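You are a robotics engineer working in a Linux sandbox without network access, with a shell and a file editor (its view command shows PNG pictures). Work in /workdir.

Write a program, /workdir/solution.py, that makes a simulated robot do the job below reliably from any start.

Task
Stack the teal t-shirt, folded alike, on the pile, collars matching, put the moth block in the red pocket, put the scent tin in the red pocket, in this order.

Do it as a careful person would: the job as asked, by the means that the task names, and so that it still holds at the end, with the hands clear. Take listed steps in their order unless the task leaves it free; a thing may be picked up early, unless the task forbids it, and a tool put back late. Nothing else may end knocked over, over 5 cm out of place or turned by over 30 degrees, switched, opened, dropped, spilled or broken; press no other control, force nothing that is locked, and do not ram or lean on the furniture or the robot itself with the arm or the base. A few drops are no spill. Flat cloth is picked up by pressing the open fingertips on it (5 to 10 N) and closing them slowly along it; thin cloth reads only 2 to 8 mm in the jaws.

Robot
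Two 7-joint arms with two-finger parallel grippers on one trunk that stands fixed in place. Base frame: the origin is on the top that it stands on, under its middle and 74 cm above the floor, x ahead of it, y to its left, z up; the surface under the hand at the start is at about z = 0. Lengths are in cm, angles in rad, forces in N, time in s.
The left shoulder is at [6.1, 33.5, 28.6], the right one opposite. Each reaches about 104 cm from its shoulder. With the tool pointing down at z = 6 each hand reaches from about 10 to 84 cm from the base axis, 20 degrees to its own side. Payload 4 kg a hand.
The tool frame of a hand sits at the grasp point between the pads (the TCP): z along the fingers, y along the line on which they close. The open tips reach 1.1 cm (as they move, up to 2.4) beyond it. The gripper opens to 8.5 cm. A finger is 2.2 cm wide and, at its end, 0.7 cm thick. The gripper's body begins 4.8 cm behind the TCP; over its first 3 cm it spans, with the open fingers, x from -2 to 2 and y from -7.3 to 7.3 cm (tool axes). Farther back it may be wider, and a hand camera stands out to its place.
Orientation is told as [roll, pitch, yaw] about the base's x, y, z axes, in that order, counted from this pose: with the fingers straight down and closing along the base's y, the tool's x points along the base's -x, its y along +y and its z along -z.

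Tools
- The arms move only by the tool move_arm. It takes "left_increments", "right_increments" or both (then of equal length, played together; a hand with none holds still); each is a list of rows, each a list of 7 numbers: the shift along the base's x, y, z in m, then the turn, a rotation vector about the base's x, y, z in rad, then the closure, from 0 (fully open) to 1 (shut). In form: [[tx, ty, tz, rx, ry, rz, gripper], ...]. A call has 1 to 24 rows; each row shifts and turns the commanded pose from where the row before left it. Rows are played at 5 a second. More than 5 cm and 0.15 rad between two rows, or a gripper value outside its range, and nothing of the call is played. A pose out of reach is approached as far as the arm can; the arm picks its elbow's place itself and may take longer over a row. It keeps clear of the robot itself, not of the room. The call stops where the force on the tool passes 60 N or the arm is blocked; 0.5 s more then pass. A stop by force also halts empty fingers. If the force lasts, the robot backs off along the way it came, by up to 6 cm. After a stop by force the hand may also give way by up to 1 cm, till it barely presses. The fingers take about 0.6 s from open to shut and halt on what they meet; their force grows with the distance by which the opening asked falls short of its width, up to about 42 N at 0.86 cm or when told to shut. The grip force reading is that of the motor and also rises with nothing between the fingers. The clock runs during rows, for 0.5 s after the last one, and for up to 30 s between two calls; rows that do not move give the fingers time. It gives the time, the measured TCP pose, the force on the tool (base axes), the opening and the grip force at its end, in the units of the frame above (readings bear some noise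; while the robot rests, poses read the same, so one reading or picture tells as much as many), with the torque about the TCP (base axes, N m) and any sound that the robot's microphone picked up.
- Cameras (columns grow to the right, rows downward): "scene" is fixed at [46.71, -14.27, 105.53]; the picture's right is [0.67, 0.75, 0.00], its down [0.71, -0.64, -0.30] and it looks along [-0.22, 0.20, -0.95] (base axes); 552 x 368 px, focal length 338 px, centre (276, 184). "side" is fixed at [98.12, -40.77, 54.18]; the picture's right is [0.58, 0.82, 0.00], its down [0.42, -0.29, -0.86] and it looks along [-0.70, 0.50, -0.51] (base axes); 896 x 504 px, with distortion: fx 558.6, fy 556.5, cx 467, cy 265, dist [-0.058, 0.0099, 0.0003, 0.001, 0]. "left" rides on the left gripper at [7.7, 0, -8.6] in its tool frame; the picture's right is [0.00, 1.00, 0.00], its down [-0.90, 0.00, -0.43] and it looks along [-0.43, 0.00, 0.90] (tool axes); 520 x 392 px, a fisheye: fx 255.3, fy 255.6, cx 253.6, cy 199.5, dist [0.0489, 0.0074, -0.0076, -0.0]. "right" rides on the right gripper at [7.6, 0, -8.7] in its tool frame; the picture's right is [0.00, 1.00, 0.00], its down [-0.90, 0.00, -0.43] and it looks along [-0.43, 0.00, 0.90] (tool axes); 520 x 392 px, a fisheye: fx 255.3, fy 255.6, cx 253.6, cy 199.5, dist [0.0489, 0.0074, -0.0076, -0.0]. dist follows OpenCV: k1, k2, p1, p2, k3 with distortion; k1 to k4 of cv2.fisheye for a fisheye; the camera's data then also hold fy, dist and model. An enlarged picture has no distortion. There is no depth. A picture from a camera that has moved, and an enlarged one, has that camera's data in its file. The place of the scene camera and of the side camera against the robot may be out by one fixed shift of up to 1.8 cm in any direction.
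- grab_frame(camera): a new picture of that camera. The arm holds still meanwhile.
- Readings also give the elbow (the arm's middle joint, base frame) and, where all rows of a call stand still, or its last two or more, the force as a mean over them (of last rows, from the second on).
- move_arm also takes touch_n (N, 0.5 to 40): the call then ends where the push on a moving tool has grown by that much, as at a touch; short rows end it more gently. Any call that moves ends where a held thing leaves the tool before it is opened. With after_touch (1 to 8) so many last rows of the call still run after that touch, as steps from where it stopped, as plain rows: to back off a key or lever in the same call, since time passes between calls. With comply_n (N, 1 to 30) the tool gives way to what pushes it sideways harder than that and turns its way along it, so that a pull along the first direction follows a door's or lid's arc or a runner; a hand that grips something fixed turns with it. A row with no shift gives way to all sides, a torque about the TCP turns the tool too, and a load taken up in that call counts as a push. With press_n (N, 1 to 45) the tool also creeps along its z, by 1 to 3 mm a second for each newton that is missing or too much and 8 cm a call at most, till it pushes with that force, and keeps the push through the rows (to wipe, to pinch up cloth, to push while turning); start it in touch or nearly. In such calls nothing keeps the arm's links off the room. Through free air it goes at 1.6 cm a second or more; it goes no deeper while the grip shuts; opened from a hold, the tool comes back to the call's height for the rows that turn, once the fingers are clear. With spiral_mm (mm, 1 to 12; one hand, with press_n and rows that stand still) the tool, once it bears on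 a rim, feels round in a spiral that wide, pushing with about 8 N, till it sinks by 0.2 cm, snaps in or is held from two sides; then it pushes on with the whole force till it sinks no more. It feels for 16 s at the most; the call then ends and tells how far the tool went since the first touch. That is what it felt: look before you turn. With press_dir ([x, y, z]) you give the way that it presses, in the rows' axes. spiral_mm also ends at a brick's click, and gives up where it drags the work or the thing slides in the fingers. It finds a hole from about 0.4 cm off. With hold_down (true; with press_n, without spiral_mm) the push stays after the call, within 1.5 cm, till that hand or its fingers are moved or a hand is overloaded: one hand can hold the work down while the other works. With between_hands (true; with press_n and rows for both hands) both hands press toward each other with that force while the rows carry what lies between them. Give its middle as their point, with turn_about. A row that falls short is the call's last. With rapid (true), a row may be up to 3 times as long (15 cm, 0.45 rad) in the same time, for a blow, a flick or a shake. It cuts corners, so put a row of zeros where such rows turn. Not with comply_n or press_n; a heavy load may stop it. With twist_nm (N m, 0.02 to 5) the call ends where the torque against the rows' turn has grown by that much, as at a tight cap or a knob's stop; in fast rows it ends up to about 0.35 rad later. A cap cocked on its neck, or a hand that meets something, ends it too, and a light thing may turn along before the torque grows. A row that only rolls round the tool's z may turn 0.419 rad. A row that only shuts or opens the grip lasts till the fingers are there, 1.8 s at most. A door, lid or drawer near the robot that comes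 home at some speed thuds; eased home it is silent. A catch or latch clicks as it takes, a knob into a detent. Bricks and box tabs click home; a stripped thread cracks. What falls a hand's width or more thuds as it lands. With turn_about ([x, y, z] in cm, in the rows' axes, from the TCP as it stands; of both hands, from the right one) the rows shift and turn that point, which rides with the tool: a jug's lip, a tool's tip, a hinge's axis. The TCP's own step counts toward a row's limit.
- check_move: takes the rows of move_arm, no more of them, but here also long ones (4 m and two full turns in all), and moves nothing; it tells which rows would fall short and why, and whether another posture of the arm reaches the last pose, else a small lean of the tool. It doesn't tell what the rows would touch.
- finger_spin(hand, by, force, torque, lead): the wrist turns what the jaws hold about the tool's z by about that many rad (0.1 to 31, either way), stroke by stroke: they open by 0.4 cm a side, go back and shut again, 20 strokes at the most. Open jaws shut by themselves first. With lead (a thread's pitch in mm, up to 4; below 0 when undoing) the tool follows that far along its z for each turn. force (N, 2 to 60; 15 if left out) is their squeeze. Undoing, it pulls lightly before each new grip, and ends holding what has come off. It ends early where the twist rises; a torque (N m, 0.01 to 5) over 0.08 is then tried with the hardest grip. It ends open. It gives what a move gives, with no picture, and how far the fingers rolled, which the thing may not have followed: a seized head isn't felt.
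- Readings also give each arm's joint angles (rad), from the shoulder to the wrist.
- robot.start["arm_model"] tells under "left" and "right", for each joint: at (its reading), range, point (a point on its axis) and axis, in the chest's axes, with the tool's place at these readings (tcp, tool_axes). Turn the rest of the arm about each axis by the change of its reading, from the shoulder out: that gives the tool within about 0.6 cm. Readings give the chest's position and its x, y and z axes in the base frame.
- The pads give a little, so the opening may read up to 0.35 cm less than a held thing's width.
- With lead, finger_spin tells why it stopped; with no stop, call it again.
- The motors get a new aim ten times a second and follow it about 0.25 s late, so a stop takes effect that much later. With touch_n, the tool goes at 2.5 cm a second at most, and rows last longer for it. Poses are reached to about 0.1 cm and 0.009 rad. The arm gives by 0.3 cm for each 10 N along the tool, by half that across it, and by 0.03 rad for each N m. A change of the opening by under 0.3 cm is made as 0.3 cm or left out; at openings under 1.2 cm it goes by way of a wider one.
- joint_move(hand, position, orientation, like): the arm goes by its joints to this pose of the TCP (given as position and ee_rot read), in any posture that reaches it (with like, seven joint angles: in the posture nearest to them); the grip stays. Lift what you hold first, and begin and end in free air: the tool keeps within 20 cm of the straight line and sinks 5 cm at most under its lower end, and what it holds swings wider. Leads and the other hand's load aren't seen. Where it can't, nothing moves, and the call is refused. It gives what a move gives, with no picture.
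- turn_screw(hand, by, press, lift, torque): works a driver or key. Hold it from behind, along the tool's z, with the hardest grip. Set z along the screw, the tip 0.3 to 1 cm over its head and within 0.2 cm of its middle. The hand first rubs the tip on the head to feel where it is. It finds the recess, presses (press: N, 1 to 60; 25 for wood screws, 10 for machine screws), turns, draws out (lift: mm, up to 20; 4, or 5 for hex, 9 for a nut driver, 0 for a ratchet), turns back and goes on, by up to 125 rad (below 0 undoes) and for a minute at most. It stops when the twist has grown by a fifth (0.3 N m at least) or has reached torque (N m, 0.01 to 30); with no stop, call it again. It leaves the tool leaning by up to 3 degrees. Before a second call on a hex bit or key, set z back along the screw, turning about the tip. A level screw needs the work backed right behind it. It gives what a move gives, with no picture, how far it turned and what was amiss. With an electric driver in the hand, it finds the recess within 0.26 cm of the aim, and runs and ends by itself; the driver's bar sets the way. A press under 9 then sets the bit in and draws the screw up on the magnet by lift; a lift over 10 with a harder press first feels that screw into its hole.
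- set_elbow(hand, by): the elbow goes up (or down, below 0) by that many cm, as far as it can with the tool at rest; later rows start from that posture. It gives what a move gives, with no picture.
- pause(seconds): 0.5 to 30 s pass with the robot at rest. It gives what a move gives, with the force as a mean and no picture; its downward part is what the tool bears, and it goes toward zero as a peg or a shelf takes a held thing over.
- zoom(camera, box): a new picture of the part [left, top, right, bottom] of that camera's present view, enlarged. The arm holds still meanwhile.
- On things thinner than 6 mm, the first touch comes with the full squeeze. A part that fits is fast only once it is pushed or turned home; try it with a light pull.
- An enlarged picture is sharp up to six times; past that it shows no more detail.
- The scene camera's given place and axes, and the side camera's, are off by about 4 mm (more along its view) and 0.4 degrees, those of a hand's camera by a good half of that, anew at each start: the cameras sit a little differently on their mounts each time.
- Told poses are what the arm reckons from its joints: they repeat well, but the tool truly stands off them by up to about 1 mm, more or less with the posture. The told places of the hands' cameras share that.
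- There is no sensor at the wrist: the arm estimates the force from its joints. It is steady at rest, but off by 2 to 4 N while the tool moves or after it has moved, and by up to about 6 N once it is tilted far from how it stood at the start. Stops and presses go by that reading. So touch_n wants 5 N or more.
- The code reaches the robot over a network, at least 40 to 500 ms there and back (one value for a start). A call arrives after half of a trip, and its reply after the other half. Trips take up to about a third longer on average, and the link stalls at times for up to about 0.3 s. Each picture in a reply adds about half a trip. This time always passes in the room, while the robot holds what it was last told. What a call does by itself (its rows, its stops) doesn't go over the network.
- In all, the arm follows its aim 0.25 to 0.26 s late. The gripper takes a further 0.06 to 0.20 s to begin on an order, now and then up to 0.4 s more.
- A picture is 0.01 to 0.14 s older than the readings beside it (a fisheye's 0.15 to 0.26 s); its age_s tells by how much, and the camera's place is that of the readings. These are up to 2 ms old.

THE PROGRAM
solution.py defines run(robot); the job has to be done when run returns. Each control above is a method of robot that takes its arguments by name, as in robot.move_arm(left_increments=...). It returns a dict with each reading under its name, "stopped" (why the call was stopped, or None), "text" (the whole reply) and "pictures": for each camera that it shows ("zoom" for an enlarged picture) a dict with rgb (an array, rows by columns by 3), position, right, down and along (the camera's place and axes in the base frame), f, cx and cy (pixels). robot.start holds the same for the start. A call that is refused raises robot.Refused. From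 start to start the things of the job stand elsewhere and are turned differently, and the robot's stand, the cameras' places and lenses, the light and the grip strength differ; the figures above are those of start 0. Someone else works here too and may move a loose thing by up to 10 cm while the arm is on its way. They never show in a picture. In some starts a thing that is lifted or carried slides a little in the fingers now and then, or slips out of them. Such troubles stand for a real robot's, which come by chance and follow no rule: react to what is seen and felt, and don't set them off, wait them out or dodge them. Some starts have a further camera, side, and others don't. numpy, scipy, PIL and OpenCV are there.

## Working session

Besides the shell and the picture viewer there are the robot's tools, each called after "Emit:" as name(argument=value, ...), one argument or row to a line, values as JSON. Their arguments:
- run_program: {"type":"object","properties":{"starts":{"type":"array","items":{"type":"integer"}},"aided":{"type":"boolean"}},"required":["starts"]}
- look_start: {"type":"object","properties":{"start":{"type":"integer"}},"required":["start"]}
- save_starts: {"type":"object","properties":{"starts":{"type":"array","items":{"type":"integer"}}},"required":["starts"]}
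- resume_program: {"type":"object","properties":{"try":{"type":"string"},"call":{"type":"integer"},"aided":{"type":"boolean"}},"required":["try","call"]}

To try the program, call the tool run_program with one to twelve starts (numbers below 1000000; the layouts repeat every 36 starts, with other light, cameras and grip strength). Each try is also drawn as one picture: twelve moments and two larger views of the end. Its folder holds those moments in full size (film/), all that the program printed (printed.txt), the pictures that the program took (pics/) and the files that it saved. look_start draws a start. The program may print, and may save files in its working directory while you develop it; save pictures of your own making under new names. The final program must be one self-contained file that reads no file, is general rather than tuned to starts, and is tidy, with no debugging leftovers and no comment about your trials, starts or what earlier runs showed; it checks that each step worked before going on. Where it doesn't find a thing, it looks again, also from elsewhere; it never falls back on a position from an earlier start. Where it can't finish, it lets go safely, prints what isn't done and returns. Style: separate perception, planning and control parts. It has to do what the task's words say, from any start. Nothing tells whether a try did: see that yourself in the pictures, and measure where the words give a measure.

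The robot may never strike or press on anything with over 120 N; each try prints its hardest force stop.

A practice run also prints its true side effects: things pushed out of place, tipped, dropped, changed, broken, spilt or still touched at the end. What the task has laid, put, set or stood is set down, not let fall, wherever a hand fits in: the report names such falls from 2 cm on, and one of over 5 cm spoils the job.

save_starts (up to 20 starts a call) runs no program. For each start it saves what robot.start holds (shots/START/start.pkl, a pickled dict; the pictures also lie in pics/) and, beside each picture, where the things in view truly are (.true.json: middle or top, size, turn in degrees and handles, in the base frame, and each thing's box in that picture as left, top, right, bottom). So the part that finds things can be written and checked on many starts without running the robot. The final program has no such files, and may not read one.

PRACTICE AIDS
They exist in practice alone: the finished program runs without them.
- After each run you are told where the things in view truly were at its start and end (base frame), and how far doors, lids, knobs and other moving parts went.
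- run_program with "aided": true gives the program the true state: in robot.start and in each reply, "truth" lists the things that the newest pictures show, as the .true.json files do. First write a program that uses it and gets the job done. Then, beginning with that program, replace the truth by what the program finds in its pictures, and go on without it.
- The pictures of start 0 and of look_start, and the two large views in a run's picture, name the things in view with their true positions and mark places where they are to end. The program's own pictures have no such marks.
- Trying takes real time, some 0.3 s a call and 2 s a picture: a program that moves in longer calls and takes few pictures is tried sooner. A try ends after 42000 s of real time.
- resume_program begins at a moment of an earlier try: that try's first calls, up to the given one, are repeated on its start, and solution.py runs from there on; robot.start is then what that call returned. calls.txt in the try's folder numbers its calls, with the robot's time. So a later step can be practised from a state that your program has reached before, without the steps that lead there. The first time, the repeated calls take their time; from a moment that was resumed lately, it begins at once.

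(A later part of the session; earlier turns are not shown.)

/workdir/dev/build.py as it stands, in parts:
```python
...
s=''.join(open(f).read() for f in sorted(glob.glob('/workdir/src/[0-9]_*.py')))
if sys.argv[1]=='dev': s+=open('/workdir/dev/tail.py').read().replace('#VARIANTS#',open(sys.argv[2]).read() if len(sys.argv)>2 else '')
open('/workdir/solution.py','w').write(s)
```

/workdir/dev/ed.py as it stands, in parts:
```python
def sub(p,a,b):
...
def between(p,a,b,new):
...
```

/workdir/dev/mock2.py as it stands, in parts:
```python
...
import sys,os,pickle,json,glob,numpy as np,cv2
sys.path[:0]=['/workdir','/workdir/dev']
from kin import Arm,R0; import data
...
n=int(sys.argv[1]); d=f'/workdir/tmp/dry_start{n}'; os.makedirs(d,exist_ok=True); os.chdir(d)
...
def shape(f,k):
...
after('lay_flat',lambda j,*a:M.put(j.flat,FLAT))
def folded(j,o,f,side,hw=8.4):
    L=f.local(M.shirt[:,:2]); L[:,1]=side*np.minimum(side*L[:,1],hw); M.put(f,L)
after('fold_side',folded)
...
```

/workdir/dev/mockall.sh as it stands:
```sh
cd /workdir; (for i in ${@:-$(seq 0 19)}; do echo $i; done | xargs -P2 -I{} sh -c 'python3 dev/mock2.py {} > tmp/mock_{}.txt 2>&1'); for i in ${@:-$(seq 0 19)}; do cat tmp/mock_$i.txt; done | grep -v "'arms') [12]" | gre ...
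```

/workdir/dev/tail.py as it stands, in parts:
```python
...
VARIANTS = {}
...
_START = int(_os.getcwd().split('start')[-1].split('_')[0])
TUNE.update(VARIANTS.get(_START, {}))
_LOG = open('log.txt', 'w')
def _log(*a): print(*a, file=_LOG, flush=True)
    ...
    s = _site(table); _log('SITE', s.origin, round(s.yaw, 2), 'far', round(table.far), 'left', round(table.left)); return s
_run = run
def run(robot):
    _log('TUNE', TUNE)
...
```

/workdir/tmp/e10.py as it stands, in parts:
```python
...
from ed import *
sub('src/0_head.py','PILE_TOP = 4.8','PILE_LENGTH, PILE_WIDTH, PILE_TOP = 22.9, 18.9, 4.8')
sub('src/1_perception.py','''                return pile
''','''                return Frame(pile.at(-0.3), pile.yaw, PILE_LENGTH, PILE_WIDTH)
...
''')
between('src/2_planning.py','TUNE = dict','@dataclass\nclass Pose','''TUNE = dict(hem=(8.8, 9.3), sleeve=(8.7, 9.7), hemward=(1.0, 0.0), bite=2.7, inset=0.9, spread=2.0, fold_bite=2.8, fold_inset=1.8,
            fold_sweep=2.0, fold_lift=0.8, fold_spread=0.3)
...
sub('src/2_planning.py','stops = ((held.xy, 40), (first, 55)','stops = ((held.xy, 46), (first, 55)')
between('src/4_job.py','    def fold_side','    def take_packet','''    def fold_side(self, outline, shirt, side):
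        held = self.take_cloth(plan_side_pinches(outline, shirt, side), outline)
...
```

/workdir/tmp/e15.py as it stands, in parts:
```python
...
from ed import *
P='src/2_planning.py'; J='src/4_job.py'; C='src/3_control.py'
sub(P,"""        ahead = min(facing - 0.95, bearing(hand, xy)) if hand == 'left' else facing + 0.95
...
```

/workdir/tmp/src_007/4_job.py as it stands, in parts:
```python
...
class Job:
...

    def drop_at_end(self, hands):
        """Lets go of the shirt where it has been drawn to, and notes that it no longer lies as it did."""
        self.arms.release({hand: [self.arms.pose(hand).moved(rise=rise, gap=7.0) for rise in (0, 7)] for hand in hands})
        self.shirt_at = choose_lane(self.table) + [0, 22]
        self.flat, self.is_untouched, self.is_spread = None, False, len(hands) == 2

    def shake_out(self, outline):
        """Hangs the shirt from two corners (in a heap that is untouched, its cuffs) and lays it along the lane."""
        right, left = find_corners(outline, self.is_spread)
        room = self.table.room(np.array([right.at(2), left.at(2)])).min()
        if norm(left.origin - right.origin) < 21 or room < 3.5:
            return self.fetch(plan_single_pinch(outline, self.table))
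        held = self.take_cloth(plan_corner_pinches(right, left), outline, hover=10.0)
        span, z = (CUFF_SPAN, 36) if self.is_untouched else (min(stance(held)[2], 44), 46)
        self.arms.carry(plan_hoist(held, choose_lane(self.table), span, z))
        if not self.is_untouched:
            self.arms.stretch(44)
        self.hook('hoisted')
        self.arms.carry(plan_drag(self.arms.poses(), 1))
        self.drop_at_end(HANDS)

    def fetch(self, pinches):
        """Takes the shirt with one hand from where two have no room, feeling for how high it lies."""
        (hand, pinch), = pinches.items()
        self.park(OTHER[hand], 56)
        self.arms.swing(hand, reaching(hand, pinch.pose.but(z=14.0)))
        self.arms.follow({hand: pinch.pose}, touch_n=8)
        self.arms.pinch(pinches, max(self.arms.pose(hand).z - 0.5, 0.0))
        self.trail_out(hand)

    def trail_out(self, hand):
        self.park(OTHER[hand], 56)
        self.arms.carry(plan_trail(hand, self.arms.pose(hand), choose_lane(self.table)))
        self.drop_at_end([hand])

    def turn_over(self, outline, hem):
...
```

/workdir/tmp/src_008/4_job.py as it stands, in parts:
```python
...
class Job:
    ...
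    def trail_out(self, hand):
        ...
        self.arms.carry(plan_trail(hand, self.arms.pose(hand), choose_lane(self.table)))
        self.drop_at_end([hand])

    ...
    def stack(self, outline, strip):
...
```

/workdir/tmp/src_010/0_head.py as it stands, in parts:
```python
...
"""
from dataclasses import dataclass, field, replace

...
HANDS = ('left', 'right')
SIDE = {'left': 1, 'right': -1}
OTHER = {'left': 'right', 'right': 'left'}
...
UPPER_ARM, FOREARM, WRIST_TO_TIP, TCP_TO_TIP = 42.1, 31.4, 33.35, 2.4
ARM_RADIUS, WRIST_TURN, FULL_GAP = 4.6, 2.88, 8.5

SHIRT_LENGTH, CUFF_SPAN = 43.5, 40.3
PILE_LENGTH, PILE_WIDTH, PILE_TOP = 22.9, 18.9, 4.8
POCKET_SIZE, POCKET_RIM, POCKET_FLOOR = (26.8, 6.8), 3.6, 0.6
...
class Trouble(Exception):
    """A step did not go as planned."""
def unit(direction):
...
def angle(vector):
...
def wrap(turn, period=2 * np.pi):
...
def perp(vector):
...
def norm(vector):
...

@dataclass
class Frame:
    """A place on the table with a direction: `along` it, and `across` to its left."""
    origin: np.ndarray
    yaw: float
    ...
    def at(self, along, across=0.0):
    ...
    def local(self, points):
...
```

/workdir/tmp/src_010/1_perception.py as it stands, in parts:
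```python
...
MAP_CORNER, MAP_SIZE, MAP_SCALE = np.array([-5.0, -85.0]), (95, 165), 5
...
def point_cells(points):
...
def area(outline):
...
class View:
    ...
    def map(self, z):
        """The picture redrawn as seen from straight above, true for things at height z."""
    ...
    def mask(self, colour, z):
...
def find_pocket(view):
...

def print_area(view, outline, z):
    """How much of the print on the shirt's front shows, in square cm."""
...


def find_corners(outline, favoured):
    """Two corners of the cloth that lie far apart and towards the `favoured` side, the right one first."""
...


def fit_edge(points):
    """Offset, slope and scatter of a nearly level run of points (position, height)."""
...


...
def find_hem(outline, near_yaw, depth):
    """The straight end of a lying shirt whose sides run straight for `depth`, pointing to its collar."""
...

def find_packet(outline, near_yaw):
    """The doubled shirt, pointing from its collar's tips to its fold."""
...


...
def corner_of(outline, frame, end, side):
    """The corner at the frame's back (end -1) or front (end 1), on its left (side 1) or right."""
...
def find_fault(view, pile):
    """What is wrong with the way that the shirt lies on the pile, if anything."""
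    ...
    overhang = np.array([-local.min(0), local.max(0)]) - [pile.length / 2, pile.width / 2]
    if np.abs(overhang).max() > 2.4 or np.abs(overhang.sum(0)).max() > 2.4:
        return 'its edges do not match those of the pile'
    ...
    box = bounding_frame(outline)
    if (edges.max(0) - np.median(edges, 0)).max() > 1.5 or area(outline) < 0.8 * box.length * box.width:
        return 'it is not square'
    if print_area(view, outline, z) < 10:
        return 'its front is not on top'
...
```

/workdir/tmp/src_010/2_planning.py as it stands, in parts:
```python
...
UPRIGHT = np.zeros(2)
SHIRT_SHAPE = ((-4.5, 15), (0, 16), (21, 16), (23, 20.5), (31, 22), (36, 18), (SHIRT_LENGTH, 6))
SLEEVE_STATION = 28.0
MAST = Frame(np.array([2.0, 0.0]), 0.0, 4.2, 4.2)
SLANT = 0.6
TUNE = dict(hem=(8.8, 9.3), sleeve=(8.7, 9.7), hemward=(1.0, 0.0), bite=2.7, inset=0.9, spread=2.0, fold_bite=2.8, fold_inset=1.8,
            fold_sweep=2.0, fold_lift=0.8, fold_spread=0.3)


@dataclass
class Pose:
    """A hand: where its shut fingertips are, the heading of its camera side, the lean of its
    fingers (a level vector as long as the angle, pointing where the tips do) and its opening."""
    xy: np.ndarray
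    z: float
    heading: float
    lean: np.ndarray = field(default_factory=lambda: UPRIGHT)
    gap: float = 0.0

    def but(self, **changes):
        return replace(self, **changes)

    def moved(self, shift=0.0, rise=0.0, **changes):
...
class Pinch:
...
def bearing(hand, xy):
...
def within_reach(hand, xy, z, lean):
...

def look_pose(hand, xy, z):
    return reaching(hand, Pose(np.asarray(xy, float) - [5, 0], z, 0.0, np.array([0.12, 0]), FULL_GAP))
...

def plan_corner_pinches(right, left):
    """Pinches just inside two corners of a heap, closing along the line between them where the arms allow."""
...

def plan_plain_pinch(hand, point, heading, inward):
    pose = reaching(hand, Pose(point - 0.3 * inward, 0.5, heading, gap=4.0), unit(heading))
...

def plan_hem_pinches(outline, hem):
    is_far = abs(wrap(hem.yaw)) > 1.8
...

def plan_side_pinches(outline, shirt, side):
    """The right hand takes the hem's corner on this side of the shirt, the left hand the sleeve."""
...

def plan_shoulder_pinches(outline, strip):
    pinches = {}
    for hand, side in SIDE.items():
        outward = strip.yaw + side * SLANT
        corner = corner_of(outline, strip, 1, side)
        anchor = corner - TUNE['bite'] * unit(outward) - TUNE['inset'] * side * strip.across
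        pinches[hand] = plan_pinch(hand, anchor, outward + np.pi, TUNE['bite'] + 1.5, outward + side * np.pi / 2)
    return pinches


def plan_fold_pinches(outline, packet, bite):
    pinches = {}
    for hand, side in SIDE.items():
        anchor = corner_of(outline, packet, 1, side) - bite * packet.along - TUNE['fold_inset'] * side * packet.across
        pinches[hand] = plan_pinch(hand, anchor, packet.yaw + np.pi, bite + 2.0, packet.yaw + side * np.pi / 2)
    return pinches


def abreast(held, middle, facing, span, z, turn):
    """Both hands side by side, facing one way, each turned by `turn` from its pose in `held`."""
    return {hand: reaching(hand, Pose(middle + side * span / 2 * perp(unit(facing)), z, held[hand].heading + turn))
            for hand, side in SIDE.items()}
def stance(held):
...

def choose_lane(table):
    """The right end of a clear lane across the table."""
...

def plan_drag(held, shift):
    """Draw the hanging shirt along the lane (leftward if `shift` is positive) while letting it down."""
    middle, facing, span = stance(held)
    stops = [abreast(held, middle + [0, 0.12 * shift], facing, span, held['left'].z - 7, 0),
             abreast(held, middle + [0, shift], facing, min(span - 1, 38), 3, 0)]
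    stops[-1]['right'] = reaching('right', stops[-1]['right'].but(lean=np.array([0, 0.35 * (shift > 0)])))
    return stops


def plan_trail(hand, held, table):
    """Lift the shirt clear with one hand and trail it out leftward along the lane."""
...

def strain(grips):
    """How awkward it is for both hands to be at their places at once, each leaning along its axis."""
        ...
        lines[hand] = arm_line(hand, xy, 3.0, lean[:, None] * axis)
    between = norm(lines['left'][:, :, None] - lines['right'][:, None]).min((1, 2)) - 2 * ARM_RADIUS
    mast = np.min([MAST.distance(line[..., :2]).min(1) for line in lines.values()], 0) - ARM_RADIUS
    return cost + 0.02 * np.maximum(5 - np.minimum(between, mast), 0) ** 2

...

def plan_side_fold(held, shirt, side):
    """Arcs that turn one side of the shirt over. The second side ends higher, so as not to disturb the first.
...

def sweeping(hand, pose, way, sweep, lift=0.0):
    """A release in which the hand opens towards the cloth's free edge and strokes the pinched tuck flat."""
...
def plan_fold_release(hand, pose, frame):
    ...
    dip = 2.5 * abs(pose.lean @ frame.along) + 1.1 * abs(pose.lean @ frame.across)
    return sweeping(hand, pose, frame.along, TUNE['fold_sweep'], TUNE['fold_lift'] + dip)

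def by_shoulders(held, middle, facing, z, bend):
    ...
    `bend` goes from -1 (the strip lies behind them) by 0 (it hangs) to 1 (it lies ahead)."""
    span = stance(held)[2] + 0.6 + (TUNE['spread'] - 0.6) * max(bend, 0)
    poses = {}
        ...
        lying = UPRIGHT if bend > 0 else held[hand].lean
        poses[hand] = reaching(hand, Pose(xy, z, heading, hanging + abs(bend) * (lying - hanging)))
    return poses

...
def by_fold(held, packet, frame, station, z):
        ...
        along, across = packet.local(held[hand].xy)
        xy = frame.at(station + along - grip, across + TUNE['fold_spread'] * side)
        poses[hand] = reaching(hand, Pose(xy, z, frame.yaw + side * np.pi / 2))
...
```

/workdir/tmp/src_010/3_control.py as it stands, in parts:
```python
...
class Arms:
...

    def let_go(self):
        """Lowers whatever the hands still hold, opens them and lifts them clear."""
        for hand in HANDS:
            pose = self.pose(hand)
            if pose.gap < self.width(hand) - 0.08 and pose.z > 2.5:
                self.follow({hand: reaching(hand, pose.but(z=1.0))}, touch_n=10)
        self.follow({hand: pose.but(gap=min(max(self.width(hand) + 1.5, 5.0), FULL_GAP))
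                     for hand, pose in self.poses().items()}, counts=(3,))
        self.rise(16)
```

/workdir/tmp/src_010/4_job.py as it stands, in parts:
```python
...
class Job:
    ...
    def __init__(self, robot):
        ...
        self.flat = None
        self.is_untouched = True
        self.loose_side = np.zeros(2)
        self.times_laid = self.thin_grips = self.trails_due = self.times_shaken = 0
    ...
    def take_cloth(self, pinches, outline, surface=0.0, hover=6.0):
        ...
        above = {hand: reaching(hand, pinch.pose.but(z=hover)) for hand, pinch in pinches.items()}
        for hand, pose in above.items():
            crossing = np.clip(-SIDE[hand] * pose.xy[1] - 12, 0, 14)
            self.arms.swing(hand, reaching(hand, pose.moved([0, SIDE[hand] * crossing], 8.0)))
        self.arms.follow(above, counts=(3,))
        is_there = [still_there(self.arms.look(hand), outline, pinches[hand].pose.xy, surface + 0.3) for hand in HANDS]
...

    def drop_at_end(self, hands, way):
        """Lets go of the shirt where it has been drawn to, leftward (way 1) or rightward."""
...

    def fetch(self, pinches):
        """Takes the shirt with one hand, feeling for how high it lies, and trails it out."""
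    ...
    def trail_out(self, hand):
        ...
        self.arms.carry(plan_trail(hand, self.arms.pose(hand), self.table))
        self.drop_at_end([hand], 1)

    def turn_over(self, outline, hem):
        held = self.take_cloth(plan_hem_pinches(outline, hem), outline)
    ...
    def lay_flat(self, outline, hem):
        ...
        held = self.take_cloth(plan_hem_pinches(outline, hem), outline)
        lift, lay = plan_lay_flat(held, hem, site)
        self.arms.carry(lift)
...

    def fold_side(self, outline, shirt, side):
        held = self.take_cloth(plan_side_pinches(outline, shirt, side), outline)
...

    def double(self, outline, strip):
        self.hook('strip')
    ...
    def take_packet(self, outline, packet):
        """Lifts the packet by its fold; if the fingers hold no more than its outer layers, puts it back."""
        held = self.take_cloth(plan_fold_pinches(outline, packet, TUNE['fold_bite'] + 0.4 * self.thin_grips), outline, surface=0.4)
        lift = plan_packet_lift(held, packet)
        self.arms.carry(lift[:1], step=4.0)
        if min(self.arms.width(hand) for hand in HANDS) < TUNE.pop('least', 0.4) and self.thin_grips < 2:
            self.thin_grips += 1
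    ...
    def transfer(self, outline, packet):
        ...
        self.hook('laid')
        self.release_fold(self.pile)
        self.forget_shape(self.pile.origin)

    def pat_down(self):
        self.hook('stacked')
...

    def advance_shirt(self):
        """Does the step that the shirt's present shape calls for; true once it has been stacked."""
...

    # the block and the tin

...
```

View /workdir/tmp/m.png

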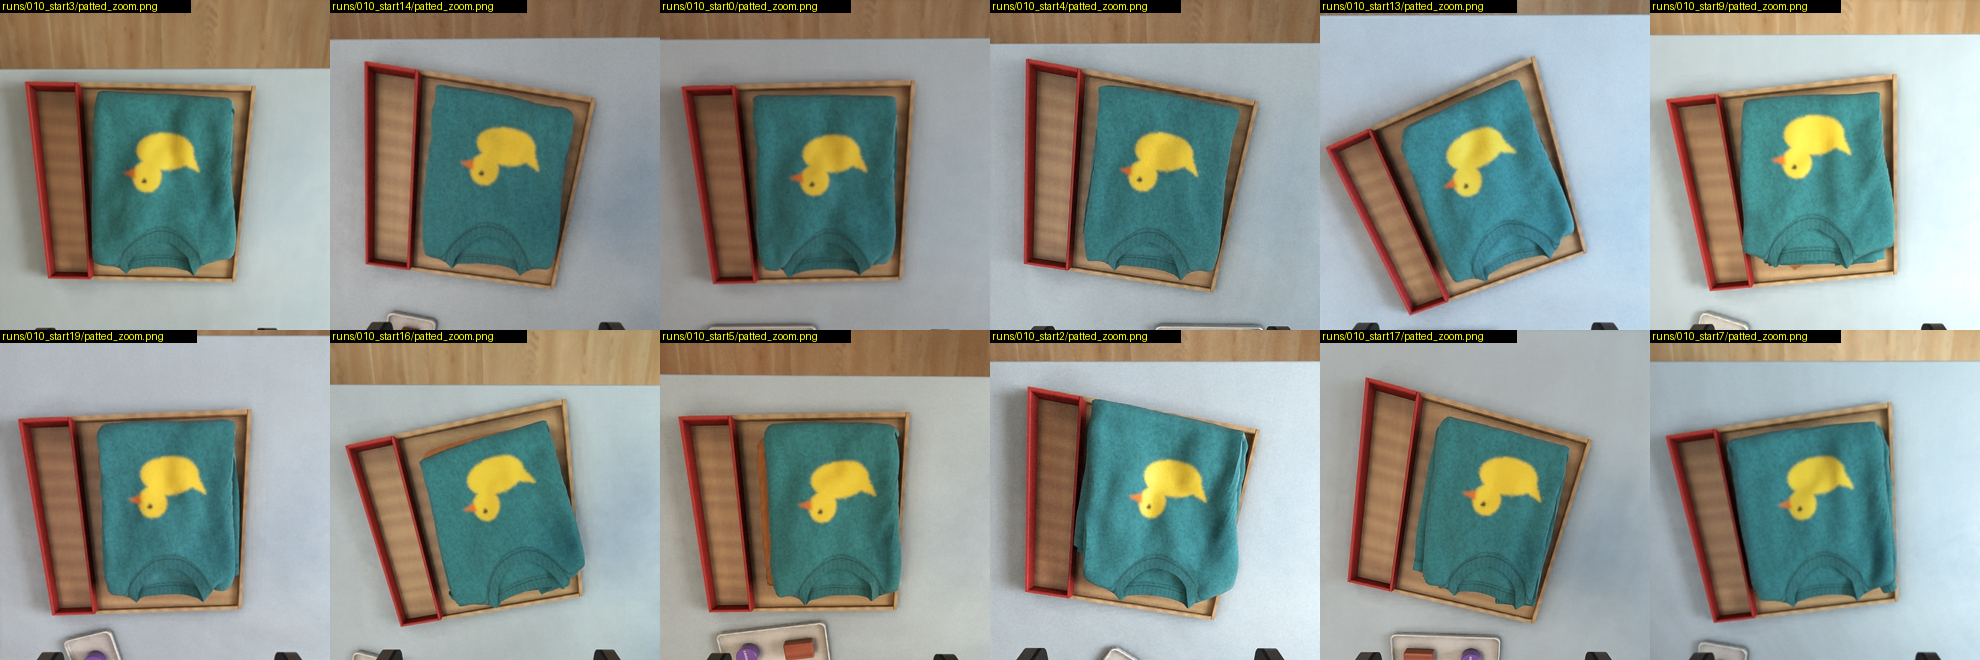

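```bash
cd /workdir; cat > tmp/e17.py <<'E'
import sys; sys.path.insert(0,'/workdir/dev')
from ed import sub,between
H,P,L,C,J=('src/0_head.py','src/1_perception.py','src/2_planning.py','src/3_control.py','src/4_job.py')
sub(H,"from dataclasses import","from contextlib import suppress\nfrom dataclasses import")
sub(H,"ARM_RADIUS, WRIST_TURN, FULL_GAP = 4.6, 2.88, 8.5\n","ARM_RADIUS, WRIST_TURN, FULL_GAP = 4.6, 2.88, 8.5\nKNUCKLE_HEIGHT, KNUCKLE_SPAN = 9.0, 11.8\n")
sub(H,"SHIRT_LENGTH, CUFF_SPAN = 43.5, 40.3\n","""SHIRT_LENGTH, CUFF_SPAN, HEM_SPAN, SLEEVE_STATION = 43.5, 40.3, 30.9, 28.0
SHIRT_SHAPE = ((-4.5, 15), (0, 16), (21, 16), (23, 20.5), (31, 22), (36, 18), (SHIRT_LENGTH, 6))
""")
between(P,"def find_corners(","def fit_edge(",'''def shows_front(view, outline, z):
    """Whether the print on the shirt's front lies on top."""
    inside = np.zeros(view.map(z).shape[:2], np.uint8)
    cv2.fillPoly(inside, [np.stack(point_cells(outline)[::-1], -1).astype(np.int32)], 1)
    return (view.mask('yellow', z) & (inside > 0)).sum() > 15 * MAP_SCALE ** 2


def find_tips(outline, hem, loose_side):
    """Two tips to shake the shirt out by, each pointing into the cloth.

    They are the sleeves if the hem is known, else the tip that hung lowest and the one farthest from it."""
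    if hem:
        points = [corner_of(outline, hem, 1, side) for side in SIDE.values()]
    else:
        spans = norm(outline[:, None] - outline[None])
        first = np.argmax(outline @ loose_side + 0.3 * spans.max(1))
        points = outline[[first, spans[first].argmax()]]
    tips = [Frame(point, angle(outline[norm(outline - point) < 3.0].mean(0) - point)) for point in points]
    return sorted(tips, key=lambda tip: tip.origin.sum())


''')
between(P,"def print_area(","def shows_front(","")
sub(P,"def find_packet(",'''def find_open_hem(outline):
    """The hem of a shirt that lies mostly open, whichever way round: the straight end that fits best."""
    best, least_misfit = None, 3.2
    for yaw in np.arange(0, 2 * np.pi, 0.4):
        hem = find_hem(outline, yaw, 13)
        if hem and 28 < hem.width < 35:
            along, across = hem.local(outline).T
            beyond = np.maximum(np.abs(across) - np.interp(along, *zip(*SHIRT_SHAPE)), 0).mean()
            span = norm(corner_of(outline, hem, -1, 1) - corner_of(outline, hem, -1, -1))
            misfit = abs(span - HEM_SPAN) + 3 * beyond
            if misfit < least_misfit:
                best, least_misfit = hem, misfit
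    return best


def find_packet(''')
sub(P,"if np.abs(overhang).max() > 2.4 or np.abs(overhang.sum(0)).max() > 2.4:","if np.abs(overhang).max() > 2.5 or np.abs(overhang.sum(0)).max() > 2.5:")
sub(P,".max() > 1.5 or area(outline)",".max() > 2.0 or area(outline)")
sub(P,"    if print_area(view, outline, z) < 10:","    if not shows_front(view, outline, z):")

between(L,"SHIRT_SHAPE =","\n\n@dataclass\nclass Pose",'''MAST = Frame(np.array([2.0, 0.0]), 0.0, 4.2, 4.2)
SLANT = 0.6


@dataclass(frozen=True)
class SideFold:
    """How far from the shirt's middle each hand turns it over, how far the sleeve goes towards
    the hem, how high the hands let go, and how far each strokes the cloth as it does."""
    side: int
    mirror: dict
    hemward: float
    end_height: float
    sweep: dict


FIRST_FOLD = SideFold(-1, {'right': 8.8, 'left': 8.9}, 1.2, 1.1, {'right': 3.0, 'left': 5.0})
SECOND_FOLD = SideFold(1, {'right': 9.3, 'left': 9.8}, 0.0, 2.4, {'right': 1.5, 'left': 3.0})
''')
sub(L,"def look_pose(",'''def kept_apart(poses, ways, span=KNUCKLE_SPAN):
    """Both hands, leaning their fingertips inward along `ways` till their knuckles clear each other."""
    for _ in range(12):
        left, right = (poses[hand].xy - KNUCKLE_HEIGHT * poses[hand].lean for hand in HANDS)
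        if norm(left - right) > span:
            break
        poses = {hand: reaching(hand, pose.but(lean=pose.lean + 0.03 * ways[hand])) for hand, pose in poses.items()}
    return poses


def look_pose(''')
between(L,"def plan_corner_pinches(","def plan_plain_pinch(",'''def plan_tip_pinches(right, left):
    """Pinches just inside two tips of a heap, closing along the line between them where the arms allow."""
    line = angle(left.origin - right.origin)
    pinches = {}
    for hand, tip, depth in (('right', right, 1.8), ('left', left, 2.2)):
        point = tip.at(depth)
        heading = line - np.pi / 2 if within_reach(hand, point, 0.5, UPRIGHT) else bearing(hand, point)
        pinches[hand] = plan_plain_pinch(hand, point, heading, tip.along)
    return pinches


''')
between(L,"def plan_hem_pinches(","def plan_side_pinches(",'''def plan_hem_pinches(outline, hem, is_face_up):
    """Pinches at the hem's corners, the way round that lays the shirt on its face."""
    facing = wrap(hem.yaw + np.pi * is_face_up)
    if abs(facing) > 2.2:
        raise Trouble('the hem cannot be taken that way round')
    pinches = {}
    for hand in HANDS:
        side = SIDE[OTHER[hand] if is_face_up else hand]
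        anchor = corner_of(outline, hem, -1, side) + 2.2 * hem.along - 1.6 * side * hem.across
        pinches[hand] = plan_pinch(hand, anchor, hem.yaw, 3.2, facing - np.copysign(np.pi / 2, facing))
    return pinches


''')
between(L,"def plan_shoulder_pinches(","def abreast(",'''def plan_shoulder_pinches(outline, strip):
    """Pinches that close slantwise on the two shoulders of the folded strip."""
    pinches = {}
    for hand, side in SIDE.items():
        outward = strip.yaw + side * SLANT
        anchor = corner_of(outline, strip, 1, side) - 2.7 * unit(outward) - 0.9 * side * strip.across
        pinches[hand] = plan_pinch(hand, anchor, outward + np.pi, 4.2, outward + side * np.pi / 2)
    poses = {hand: pinch.pose for hand, pinch in pinches.items()}
    poses = kept_apart(poses, {hand: -unit(pose.heading) for hand, pose in poses.items()}, KNUCKLE_SPAN + 2.1)
    return {hand: Pinch(poses[hand], pinches[hand].slide) for hand in HANDS}


def plan_fold_pinches(outline, packet, bite):
    pinches = {}
    for hand, side in SIDE.items():
        anchor = corner_of(outline, packet, 1, side) - bite * packet.along - 1.8 * side * packet.across
        pinches[hand] = plan_pinch(hand, anchor, packet.yaw + np.pi, bite + 2.0, packet.yaw + side * np.pi / 2)
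    return pinches


''')
between(L,"def plan_drag(","def plan_trail(",'''def plan_drag(held, shift):
    """Draw the hanging shirt leftward along the lane while letting it down."""
    middle, facing, span = stance(held)
    stops = [abreast(held, middle + [0, 0.12 * shift], facing, span, held['left'].z - 7, 0),
             abreast(held, middle + [0, shift], facing, min(span - 1, 38), 3, 0)]
    stops[-1]['right'] = reaching('right', stops[-1]['right'].but(lean=np.array([0, 0.35])))
    return stops


''')
sub(L,"def strain(grips):",'''def arm_gap(left, right):
    return norm(left[:, :, None] - right[:, None]).min((1, 2)) - 2 * ARM_RADIUS


def if_feasible(table, plan, *arguments):
    """The two pinches that `plan` gives, if they are in reach and clear of each other and of other things."""
    try:
        pinches = plan(*arguments)
    except Trouble:
        return None
    poses = {hand: pinches[hand].pose for hand in HANDS}
    gap = arm_gap(*(arm_line(hand, pose.xy[None], 3.0, pose.lean[None]) for hand, pose in poses.items()))[0]
    room = min(table.room(pose.xy) for pose in poses.values())
    return pinches if gap > 0 and room > 3.5 and stance(poses)[2] > 17 else None


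def strain(grips):''')
sub(L,"    between = norm(lines['left'][:, :, None] - lines['right'][:, None]).min((1, 2)) - 2 * ARM_RADIUS\n","")
sub(L,"np.minimum(between, mast)","np.minimum(arm_gap(*lines.values()), mast)")
between(L,"def plan_side_fold(","def sweeping(",'''def plan_side_fold(held, shirt, fold):
    """Arcs that turn one side of the shirt over.

    The shoulders are folded a little narrower than the hem, since they spread again while the shirt hangs."""
    hemward = {'right': 0.0, 'left': fold.hemward}
    stops = []
    for phase in np.linspace(0, np.pi, 7)[1:]:
        stops.append({})
        for hand, pose in held.items():
            radius = fold.side * shirt.local(pose.xy)[1] - fold.mirror[hand]
            shift = -(fold.side * radius * shirt.across + hemward[hand] / 2 * shirt.along) * (1 - np.cos(phase))
            rise = max(0.8 * radius, 2.5) * np.sin(phase) + fold.end_height * phase / np.pi
            stops[-1][hand] = reaching(hand, pose.moved(shift, rise))
    return stops


''')
sub(L,"TUNE['fold_sweep'], TUNE['fold_lift'] + dip","2.0, 0.8 + dip")
sub(L,"0.6 + (TUNE['spread'] - 0.6) * max(bend, 0)","0.6 + 1.4 * max(bend, 0)")
sub(L,"""hanging + abs(bend) * (lying - hanging)))
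    return poses""","""hanging + abs(bend) * (lying - hanging)))
    return kept_apart(poses, {hand: -side * perp(unit(facing)) for hand, side in SIDE.items()})""")
sub(L,"TUNE['fold_spread'] * side","0.3 * side")

between(C,"    def let_go(self):","        self.rise(16)",'''    def let_go(self):
        """Lowers whatever the hands still hold, opens them and lifts them clear, as far as they can go."""
        for hand, pose in self.poses().items():
            if pose.gap < self.width(hand) - 0.08 and pose.z > 2.5:
                with suppress(Trouble):
                    self.follow({hand: reaching(hand, pose.but(z=1.0))}, touch_n=10)
        with suppress(Trouble):
            self.follow({hand: pose.but(gap=min(max(self.width(hand) + 1.5, 5.0), FULL_GAP))
                         for hand, pose in self.poses().items()}, counts=(3,))
        with suppress(Trouble):
    ''')

sub(J,"""        for hand, pose in above.items():
            crossing = np.clip(-SIDE[hand] * pose.xy[1] - 12, 0, 14)
            self.arms.swing(hand, reaching(hand, pose.moved([0, SIDE[hand] * crossing], 8.0)))
""","""        for hand, pose in plan_approach(above).items():
            self.arms.swing(hand, pose)
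""")
sub(L,"def choose_lane(",'''def plan_approach(above):
    """Higher poses from which the hands close in on their places, with room for each arm to swing there."""
    _, facing, span = stance(above)
    poses = {}
    for hand, pose in above.items():
        crossing = np.clip(-SIDE[hand] * pose.xy[1] - 12, 0, 14)
        aside = max(9 - span / 2, 0) * perp(unit(facing)) + [0, crossing]
        poses[hand] = reaching(hand, pose.moved(SIDE[hand] * aside, 8.0))
    return poses


def choose_lane(''')
between(J,"    def drop_at_end(","    def fetch(",'''    def drop_at_end(self, hands):
        """Lets go of the shirt at the left end of the lane, along which it now lies."""
        self.arms.release({hand: [self.arms.pose(hand).moved(rise=rise, gap=7.0) for rise in (0, 7)] for hand in hands})
        self.forget_shape(choose_lane(self.table) + [0, 22])
        self.loose_side = np.array([0, -1])

    def forget_shape(self, shirt_at):
        self.shirt_at, self.flat, self.is_untouched = shirt_at, None, False
        self.loose_side, self.times_laid, self.thin_grips = np.zeros(2), 0, 0

    def open_up(self, outline, hem):
        """Shakes the shirt out by two tips; a folded or tangled one is first trailed out by its loose end."""
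        first, second = find_tips(outline, hem, self.loose_side)
        pinches = (if_feasible(self.table, plan_tip_pinches, first, second)
                   or if_feasible(self.table, plan_tip_pinches, second, first))
        if pinches and (hem or not self.trails_due):
            self.shake_out(outline, pinches)
            self.times_shaken += 1
            self.trails_due = 2 * (self.times_shaken % 5 == 0)
        else:
            self.fetch(plan_single_pinch(outline, self.table, self.loose_side))
            self.trails_due, self.times_shaken = max(self.trails_due - 1, 0), 0

    def shake_out(self, outline, pinches):
        """Hangs the shirt from two tips (in a heap that is untouched, its cuffs) and lays it along the lane."""
        held = self.take_cloth(pinches, outline, hover=10.0)
        span, z = (CUFF_SPAN, 36) if self.is_untouched else (min(stance(held)[2] - 1, 44), 42)
        self.arms.carry(plan_hoist(held, choose_lane(self.table), span, z))
        if not self.is_untouched:
            self.arms.stretch(46)
        self.hook('hoisted')
        self.arms.carry(plan_drag(self.arms.poses(), 33 if self.is_untouched else 41))
        self.drop_at_end(HANDS)

''')
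sub(J,"self.drop_at_end([hand], 1)","self.drop_at_end([hand])")
between(J,"    def turn_over(","        lift, lay =",'''    def lay_flat(self, outline, hem, pinches):
        site = choose_folding_site(self.table)
        held = self.take_cloth(pinches, outline)
''')
between(J,"    def fold_side(","    def double(",'''    def fold_side(self, outline, shirt, fold):
        held = self.take_cloth(plan_side_pinches(outline, shirt, fold.side), outline)
        self.trails_due = 2
        self.arms.carry(plan_side_fold(held, shirt, fold), step=3.5)
        self.arms.release({hand: sweeping(hand, pose, -fold.side * shirt.across, fold.sweep[hand])
                           for hand, pose in self.arms.poses().items()})

''')
sub(J,"TUNE['fold_bite'] + 0.4","2.8 + 0.4")
sub(J,"TUNE.pop('least', 0.4)","0.4")
between(J,"    def advance_shirt(","    # the block and the tin",'''    def next_fold(self, outline):
        """The step that follows for a shirt lying face down at the folding site, if its shape calls for one."""
        shirt = find_hem(outline, self.flat.yaw, 21)
        if shirt and shirt.length > SHIRT_LENGTH - 4:
            if shirt.width > 29:
                self.flat = shirt
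                return lambda: self.fold_side(outline, shirt, FIRST_FOLD)
            if shirt.width > PILE_WIDTH + 2.3 and self.flat.width:
                unfolded = replace(self.flat, origin=shirt.at(0, (shirt.width - self.flat.width) / 2))
                return lambda: self.fold_side(outline, unfolded, SECOND_FOLD)
            strip = find_hem(outline, shirt.yaw, 36)
            if strip and -4.5 < strip.width - PILE_WIDTH < 2.3:
                return lambda: self.double(outline, strip)
        packet = find_packet(outline, self.flat.yaw)
        if packet and abs(packet.length - PILE_LENGTH) < 4 and -4.5 < packet.width - PILE_WIDTH < 3:
            return lambda: self.transfer(outline, packet)
        return None

    def advance_shirt(self, is_stuck):
        """Does the step that the shirt's present shape calls for."""
        view, outline = self.see_shirt()
        if is_stuck:
            self.trails_due = 1
            return self.open_up(outline, None)
        hem, is_face_up = find_open_hem(outline), shows_front(view, outline, 0.3)
        fold = self.flat and not (hem and is_face_up) and self.next_fold(outline)
        if fold:
            return fold()
        pinches = hem and self.times_laid < 2 and if_feasible(self.table, plan_hem_pinches, outline, hem, is_face_up)
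        return self.lay_flat(outline, hem, pinches) if pinches else self.open_up(outline, hem)

    def fold_and_stack(self, on_pile):
        """Works on the shirt till it lies on the pile; `on_pile` is a view of it if it has to come off first."""
        self.is_stacked, mishaps = False, 0
        while not self.is_stacked:
            if not self.steps_left:
                raise Trouble('the t-shirt could not be folded')
            self.steps_left -= 1
            try:
                if mishaps:
                    self.put_shirt_down()
                elif on_pile:
                    self.take_off_pile(on_pile)
                on_pile = None
                self.advance_shirt(is_stuck=mishaps >= 3)
                mishaps = 0
            except Trouble as trouble:
                print(f'Trying again: {trouble}.')
                mishaps += 1

    def stack_shirt(self):
        """Folds and stacks the shirt, and does it again while it lies badly and enough steps are left."""
        view = None
        while self.steps_left > 14:
            self.fold_and_stack(view)
            self.pat_down()
            view = self.look_down('right', self.pile.origin, 34.0)
            self.follow_pocket(find_pocket(view))
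            fault = find_fault(view, self.pile)
            if not fault:
                return
            print(f'The t-shirt is not stacked neatly: {fault}.')
        self.shortcomings.append('stacking the teal t-shirt neatly')

''')
sub(J,"""        self.release_fold(self.pile)
        self.forget_shape(self.pile.origin)
""","""        self.release_fold(self.pile)
        self.forget_shape(self.pile.origin)
        self.is_stacked = True
""")
sub(J,"""        self.is_untouched = True
""","""        self.is_untouched, self.is_stacked = True, False
        self.steps_left = 30
""")
# dev
T='dev/tail.py'
sub(T,"TUNE.update(VARIANTS.get(_START, {}))","TUNE = dict(VARIANTS.get(_START, VARIANTS.get(None, {})))\nglobals().update(TUNE.get('set', {}))")
sub(T,"_run = run\n","""_feasible = if_feasible
def if_feasible(table, plan, *a):
    r = _feasible(table, plan, *a)
    try:
        p = {h: q.pose for h, q in plan(*a).items()}
        _log('FEASIBLE', plan.__name__, bool(r), {h: q.xy.round().tolist() for h, q in p.items()}, 'gap %.1f' % arm_gap(*(arm_line(h, p[h].xy[None], 3.0, p[h].lean[None]) for h in HANDS))[0], 'room %.1f' % min(table.room(q.xy) for q in p.values()))
    except Trouble as t: _log('FEASIBLE', plan.__name__, t)
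    return r
_run = run
""")
sub('dev/mock2.py',"""def folded(j,o,f,side,hw=8.4):
""","""def folded(j,o,f,fold,hw=float(os.environ.get('HW',8.4))):
    side=fold.side
""")
E
python3 tmp/e17.py; echo "VARIANTS={}" > dev/v0.py; python3 dev/build.py dev dev/v0.py; bash dev/mockall.sh | cut -c1-170 | head -70; grep -h FEAS tmp/dry_start*/log.txt | sort | awk '{print}' | cut -c1-140
```

```text
Traceback (most recent call last):
  File "/workdir/dev/mock2.py", line 11, in <module>
    HEAP=shape(heapframe,0); OUT=shape(lambda C:S.find_hem(C,1.6,13),1); FLAT=shape(lambda C:S.find_hem(C,.3,20),2)
  File "/workdir/dev/mock2.py", line 9, in shape
    s=[x for x in data.snaps('/workdir/runs/004_start8') if 'left' in x[0]][k]; C=S.find_shirt(S.View(data.pic(s[0])),.3); return f(C).local(C)
                                                                                                                                  ~^^^
  File "/workdir/dev/mock2.py", line 10, in heapframe
    def heapframe(C): a,b=S.find_corners(C,np.zeros(2)); return S.Frame(a.origin,S.angle(b.origin-a.origin))
                          ^^^^^^^^^^^^^^
AttributeError: module 'solution' has no attribute 'find_corners'
Traceback (most recent call last):
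  File "/workdir/dev/mock2.py", line 11, in <module>
    HEAP=shape(heapframe,0); OUT=shape(lambda C:S.find_hem(C,1.6,13),1); FLAT=shape(lambda C:S.find_hem(C,.3,20),2)
  File "/workdir/dev/mock2.py", line 9, in shape
    s=[x for x in data.snaps('/workdir/runs/004_start8') if 'left' in x[0]][k]; C=S.find_shirt(S.View(data.pic(s[0])),.3); return f(C).local(C)
                                                                                                                                  ~^^^
  File "/workdir/dev/mock2.py", line 10, in heapframe
    def heapframe(C): a,b=S.find_corners(C,np.zeros(2)); return S.Frame(a.origin,S.angle(b.origin-a.origin))
                          ^^^^^^^^^^^^^^
AttributeError: module 'solution' has no attribute 'find_corners'
Traceback (most recent call last):
  File "/workdir/dev/mock2.py", line 11, in <module>
    HEAP=shape(heapframe,0); OUT=shape(lambda C:S.find_hem(C,1.6,13),1); FLAT=shape(lambda C:S.find_hem(C,.3,20),2)
  File "/workdir/dev/mock2.py", line 9, in shape
    s=[x for x in data.snaps('/workdir/runs/004_start8') if 'left' in x[0]][k]; C=S.find_shirt(S.View(data.pic(s[0])),.3); return f(C).local(C)
                                                                                                                                  ~^^^
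  File "/workdir/dev/mock2.py", line 10, in heapframe
    def heapframe(C): a,b=S.find_corners(C,np.zeros(2)); return S.Frame(a.origin,S.angle(b.origin-a.origin))
                          ^^^^^^^^^^^^^^
AttributeError: module 'solution' has no attribute 'find_corners'
Traceback (most recent call last):
  File "/workdir/dev/mock2.py", line 11, in <module>
    HEAP=shape(heapframe,0); OUT=shape(lambda C:S.find_hem(C,1.6,13),1); FLAT=shape(lambda C:S.find_hem(C,.3,20),2)
  File "/workdir/dev/mock2.py", line 9, in shape
    s=[x for x in data.snaps('/workdir/runs/004_start8') if 'left' in x[0]][k]; C=S.find_shirt(S.View(data.pic(s[0])),.3); return f(C).local(C)
                                                                                                                                  ~^^^
  File "/workdir/dev/mock2.py", line 10, in heapframe
    def heapframe(C): a,b=S.find_corners(C,np.zeros(2)); return S.Frame(a.origin,S.angle(b.origin-a.origin))
                          ^^^^^^^^^^^^^^
AttributeError: module 'solution' has no attribute 'find_corners'
Traceback (most recent call last):
  File "/workdir/dev/mock2.py", line 11, in <module>
    HEAP=shape(heapframe,0); OUT=shape(lambda C:S.find_hem(C,1.6,13),1); FLAT=shape(lambda C:S.find_hem(C,.3,20),2)
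  File "/workdir/dev/mock2.py", line 9, in shape
    s=[x for x in data.snaps('/workdir/runs/004_start8') if 'left' in x[0]][k]; C=S.find_shirt(S.View(data.pic(s[0])),.3); return f(C).local(C)
                                                                                                                                  ~^^^
  File "/workdir/dev/mock2.py", line 10, in heapframe
    def heapframe(C): a,b=S.find_corners(C,np.zeros(2)); return S.Frame(a.origin,S.angle(b.origin-a.origin))
                          ^^^^^^^^^^^^^^
AttributeError: module 'solution' has no attribute 'find_corners'
Traceback (most recent call last):
  File "/workdir/dev/mock2.py", line 11, in <module>
    HEAP=shape(heapframe,0); OUT=shape(lambda C:S.find_hem(C,1.6,13),1); FLAT=shape(lambda C:S.find_hem(C,.3,20),2)
  File "/workdir/dev/mock2.py", line 9, in shape
    s=[x for x in data.snaps('/workdir/runs/004_start8') if 'left' in x[0]][k]; C=S.find_shirt(S.View(data.pic(s[0])),.3); return f(C).local(C)
                                                                                                                                  ~^^^
  File "/workdir/dev/mock2.py", line 10, in heapframe
    def heapframe(C): a,b=S.find_corners(C,np.zeros(2)); return S.Frame(a.origin,S.angle(b.origin-a.origin))
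                          ^^^^^^^^^^^^^^
AttributeError: module 'solution' has no attribute 'find_corners'
Traceback (most recent call last):
  File "/workdir/dev/mock2.py", line 11, in <module>
    HEAP=shape(heapframe,0); OUT=shape(lambda C:S.find_hem(C,1.6,13),1); FLAT=shape(lambda C:S.find_hem(C,.3,20),2)
  File "/workdir/dev/mock2.py", line 9, in shape
    s=[x for x in data.snaps('/workdir/runs/004_start8') if 'left' in x[0]][k]; C=S.find_shirt(S.View(data.pic(s[0])),.3); return f(C).local(C)
                                                                                                                                  ~^^^
  File "/workdir/dev/mock2.py", line 10, in heapframe
    def heapframe(C): a,b=S.find_corners(C,np.zeros(2)); return S.Frame(a.origin,S.angle(b.origin-a.origin))
                          ^^^^^^^^^^^^^^
AttributeError: module 'solution' has no attribute 'find_corners'
```

```bash
cd /workdir; sed -i 's/S.find_corners(C,np.zeros(2))/S.find_tips(C,None,np.zeros(2))/' dev/mock2.py; bash dev/mockall.sh | cut -c1-170 | head -70; for i in $(seq 0 19); do grep -h FEAS tmp/dry_start$i/log.txt | cut -c15-140 | tr '\n' ' '; echo; done
```

```text
0 Done. |  [26. 18.] 0.1 far 71 left 62 clock 113
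     ('pat_down', 'right j7') 2.86
1 Done. |  [22.  2.] 0.4 far 71 left 55 clock 112
2 Done. |  [24. 10.] 0.4 far 71 left 69 clock 114
     ('double', 'left j4') 2.51 [26. 18. 10.]
3 Done. |  [24.  0.] 0.3 far 71 left 47 clock 114
4 Done. |  [24. -1.] 0.3 far 71 left 45 clock 114
5 Done. |  [23.  0.] 0.3 far 71 left 58 clock 114
6 Done. |  [24.  2.] 0.3 far 71 left 45 clock 113
7 Done. |  [26.  4.] 0.2 far 71 left 53 clock 112
8 Done. |  [24. -1.] 0.3 far 71 left 43 clock 114
9 Done. |  [19.  6.] 0.5 far 61 left 55 clock 113
     ('double', 'left j4') 2.51 [20. 14. 11.]
     ('double', 'left j7') -2.85
     ('see_shirt', 'left j7') -2.86
     ('transfer', 'left j7') -2.96
10 Done. |  [26. 18.] 0.0 far 71 left 66 clock 112
11 Done. |  [24.  2.] 0.2 far 71 left 44 clock 114
     ('double', 'arms') 3.0 ('fore', 'fore') L[61. 16.  4.] R[63.  4.  4.]
12 Done. |  [24. -1.] 0.3 far 71 left 57 clock 116
     ('shake_out', 'arms') 3.0 ('upper', 'fore') L[48. 45. 12.] R[29. 37. 12.]
13 Done. |  [24. -1.] 0.3 far 71 left 59 clock 116
     ('transfer', 'left j7') -2.87
14 Done. |  [16.  5.] 0.2 far 61 left 55 clock 111
     ('double', 'left j4') 2.51 [19. 13. 10.]
     ('pat_down', 'right j7') 2.92
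15 Done. |  [24.  1.] 0.3 far 71 left 47 clock 113
16 Done. |  [21.  7.] 0.7 far 61 left 57 clock 114
     ('double', 'left j4') 2.51 [22. 17. 12.]
     ('double', 'left j7') -2.94
     ('see_shirt', 'left j7') -2.86
     ('transfer', 'left j7') -2.97
17 Done. |  [26. 17.] 0.1 far 71 left 61 clock 113
18 Done. |  [24. -1.] 0.3 far 71 left 48 clock 117
     ('transfer', 'left j7') -2.87
19 Done. |  [26. 16.] 0.2 far 71 left 68 clock 112
tip_pinches True {'right': [33.0, 43.0], 'left': [53.0, 48.0]} gap 5.1 room 15.2 hem_pinches True {'left': [37.0, 2.0], 'right': [64.0, 6.0]} gap 4.6 room 7.4 
tip_pinches True {'right': [44.0, 30.0], 'left': [56.0, 47.0]} gap 11.0 room 10.1 hem_pinches True {'left': [37.0, -4.0], 'right': [64.0, -0.0]} gap 5.0 room 8.7 
tip_pinches True {'right': [32.0, 49.0], 'left': [52.0, 57.0]} gap 5.6 room 13.7 hem_pinches True {'left': [37.0, 0.0], 'right': [64.0, 4.0]} gap 4.7 room 5.8 
tip_pinches True {'right': [39.0, 23.0], 'left': [54.0, 38.0]} gap 8.9 room 10.7 hem_pinches True {'left': [37.0, -4.0], 'right': [64.0, -0.0]} gap 5.0 room 8.9 
tip_pinches True {'right': [44.0, 22.0], 'left': [61.0, 35.0]} gap 7.5 room 11.6 hem_pinches True {'left': [37.0, -4.0], 'right': [64.0, -0.0]} gap 5.0 room 8.8 
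tip_pinches True {'right': [44.0, 34.0], 'left': [59.0, 49.0]} gap 12.0 room 11.1 hem_pinches True {'left': [37.0, -4.0], 'right': [64.0, -0.0]} gap 5.0 room 9.0 
tip_pinches True {'right': [32.0, 22.0], 'left': [48.0, 36.0]} gap 9.6 room 11.5 hem_pinches True {'left': [37.0, -4.0], 'right': [64.0, -0.0]} gap 5.0 room 8.8 
tip_pinches True {'right': [33.0, 31.0], 'left': [51.0, 42.0]} gap 7.9 room 12.3 hem_pinches True {'left': [37.0, -4.0], 'right': [64.0, -0.0]} gap 5.0 room 9.0 
tip_pinches True {'right': [33.0, 25.0], 'left': [53.0, 30.0]} gap 7.8 room 14.9 hem_pinches True {'left': [37.0, -4.0], 'right': [64.0, -0.0]} gap 5.0 room 8.9 
tip_pinches True {'right': [25.0, 35.0], 'left': [45.0, 44.0]} gap 3.0 room 13.5 hem_pinches True {'left': [27.0, -4.0], 'right': [55.0, -0.0]} gap 9.9 room 8.6 
tip_pinches True {'right': [38.0, 48.0], 'left': [58.0, 52.0]} gap 6.9 room 15.1 hem_pinches True {'left': [37.0, -3.0], 'right': [64.0, 1.0]} gap 4.9 room 7.0 
tip_pinches True {'right': [39.0, 22.0], 'left': [56.0, 35.0]} gap 8.3 room 11.7 hem_pinches True {'left': [37.0, -4.0], 'right': [64.0, -0.0]} gap 5.0 room 9.0 
tip_pinches True {'right': [29.0, 38.0], 'left': [48.0, 45.0]} gap 4.1 room 14.3 hem_pinches True {'left': [37.0, -4.0], 'right': [64.0, -0.0]} gap 5.0 room 9.0 
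tip_pinches True {'right': [38.0, 40.0], 'left': [59.0, 46.0]} gap 7.7 room 14.8 hem_pinches True {'left': [37.0, -4.0], 'right': [64.0, -0.0]} gap 5.0 room 9.0 
tip_pinches True {'right': [25.0, 32.0], 'left': [40.0, 46.0]} gap 4.6 room 10.8 hem_pinches True {'left': [27.0, -4.0], 'right': [55.0, -0.0]} gap 9.9 room 8.6 
tip_pinches True {'right': [44.0, 24.0], 'left': [59.0, 38.0]} gap 7.8 room 11.0 hem_pinches True {'left': [37.0, -4.0], 'right': [64.0, -0.0]} gap 5.0 room 8.8 
tip_pinches True {'right': [23.0, 32.0], 'left': [35.0, 49.0]} gap 2.9 room 10.0 hem_pinches True {'left': [27.0, -1.0], 'right': [55.0, 3.0]} gap 9.8 room 7.5 
tip_pinches True {'right': [30.0, 38.0], 'left': [45.0, 52.0]} gap 5.9 room 11.3 hem_pinches True {'left': [37.0, 2.0], 'right': [64.0, 6.0]} gap 4.6 room 3.6 
tip_pinches True {'right': [41.0, 31.0], 'left': [61.0, 34.0]} gap 5.6 room 12.1 hem_pinches True {'left': [37.0, -4.0], 'right': [64.0, -0.0]} gap 5.0 room 9.0 
tip_pinches True {'right': [39.0, 49.0], 'left': [59.0, 55.0]} gap 8.0 room 14.4 hem_pinches True {'left': [37.0, 2.0], 'right': [64.0, 6.0]} gap 4.6 room 6.4 
```

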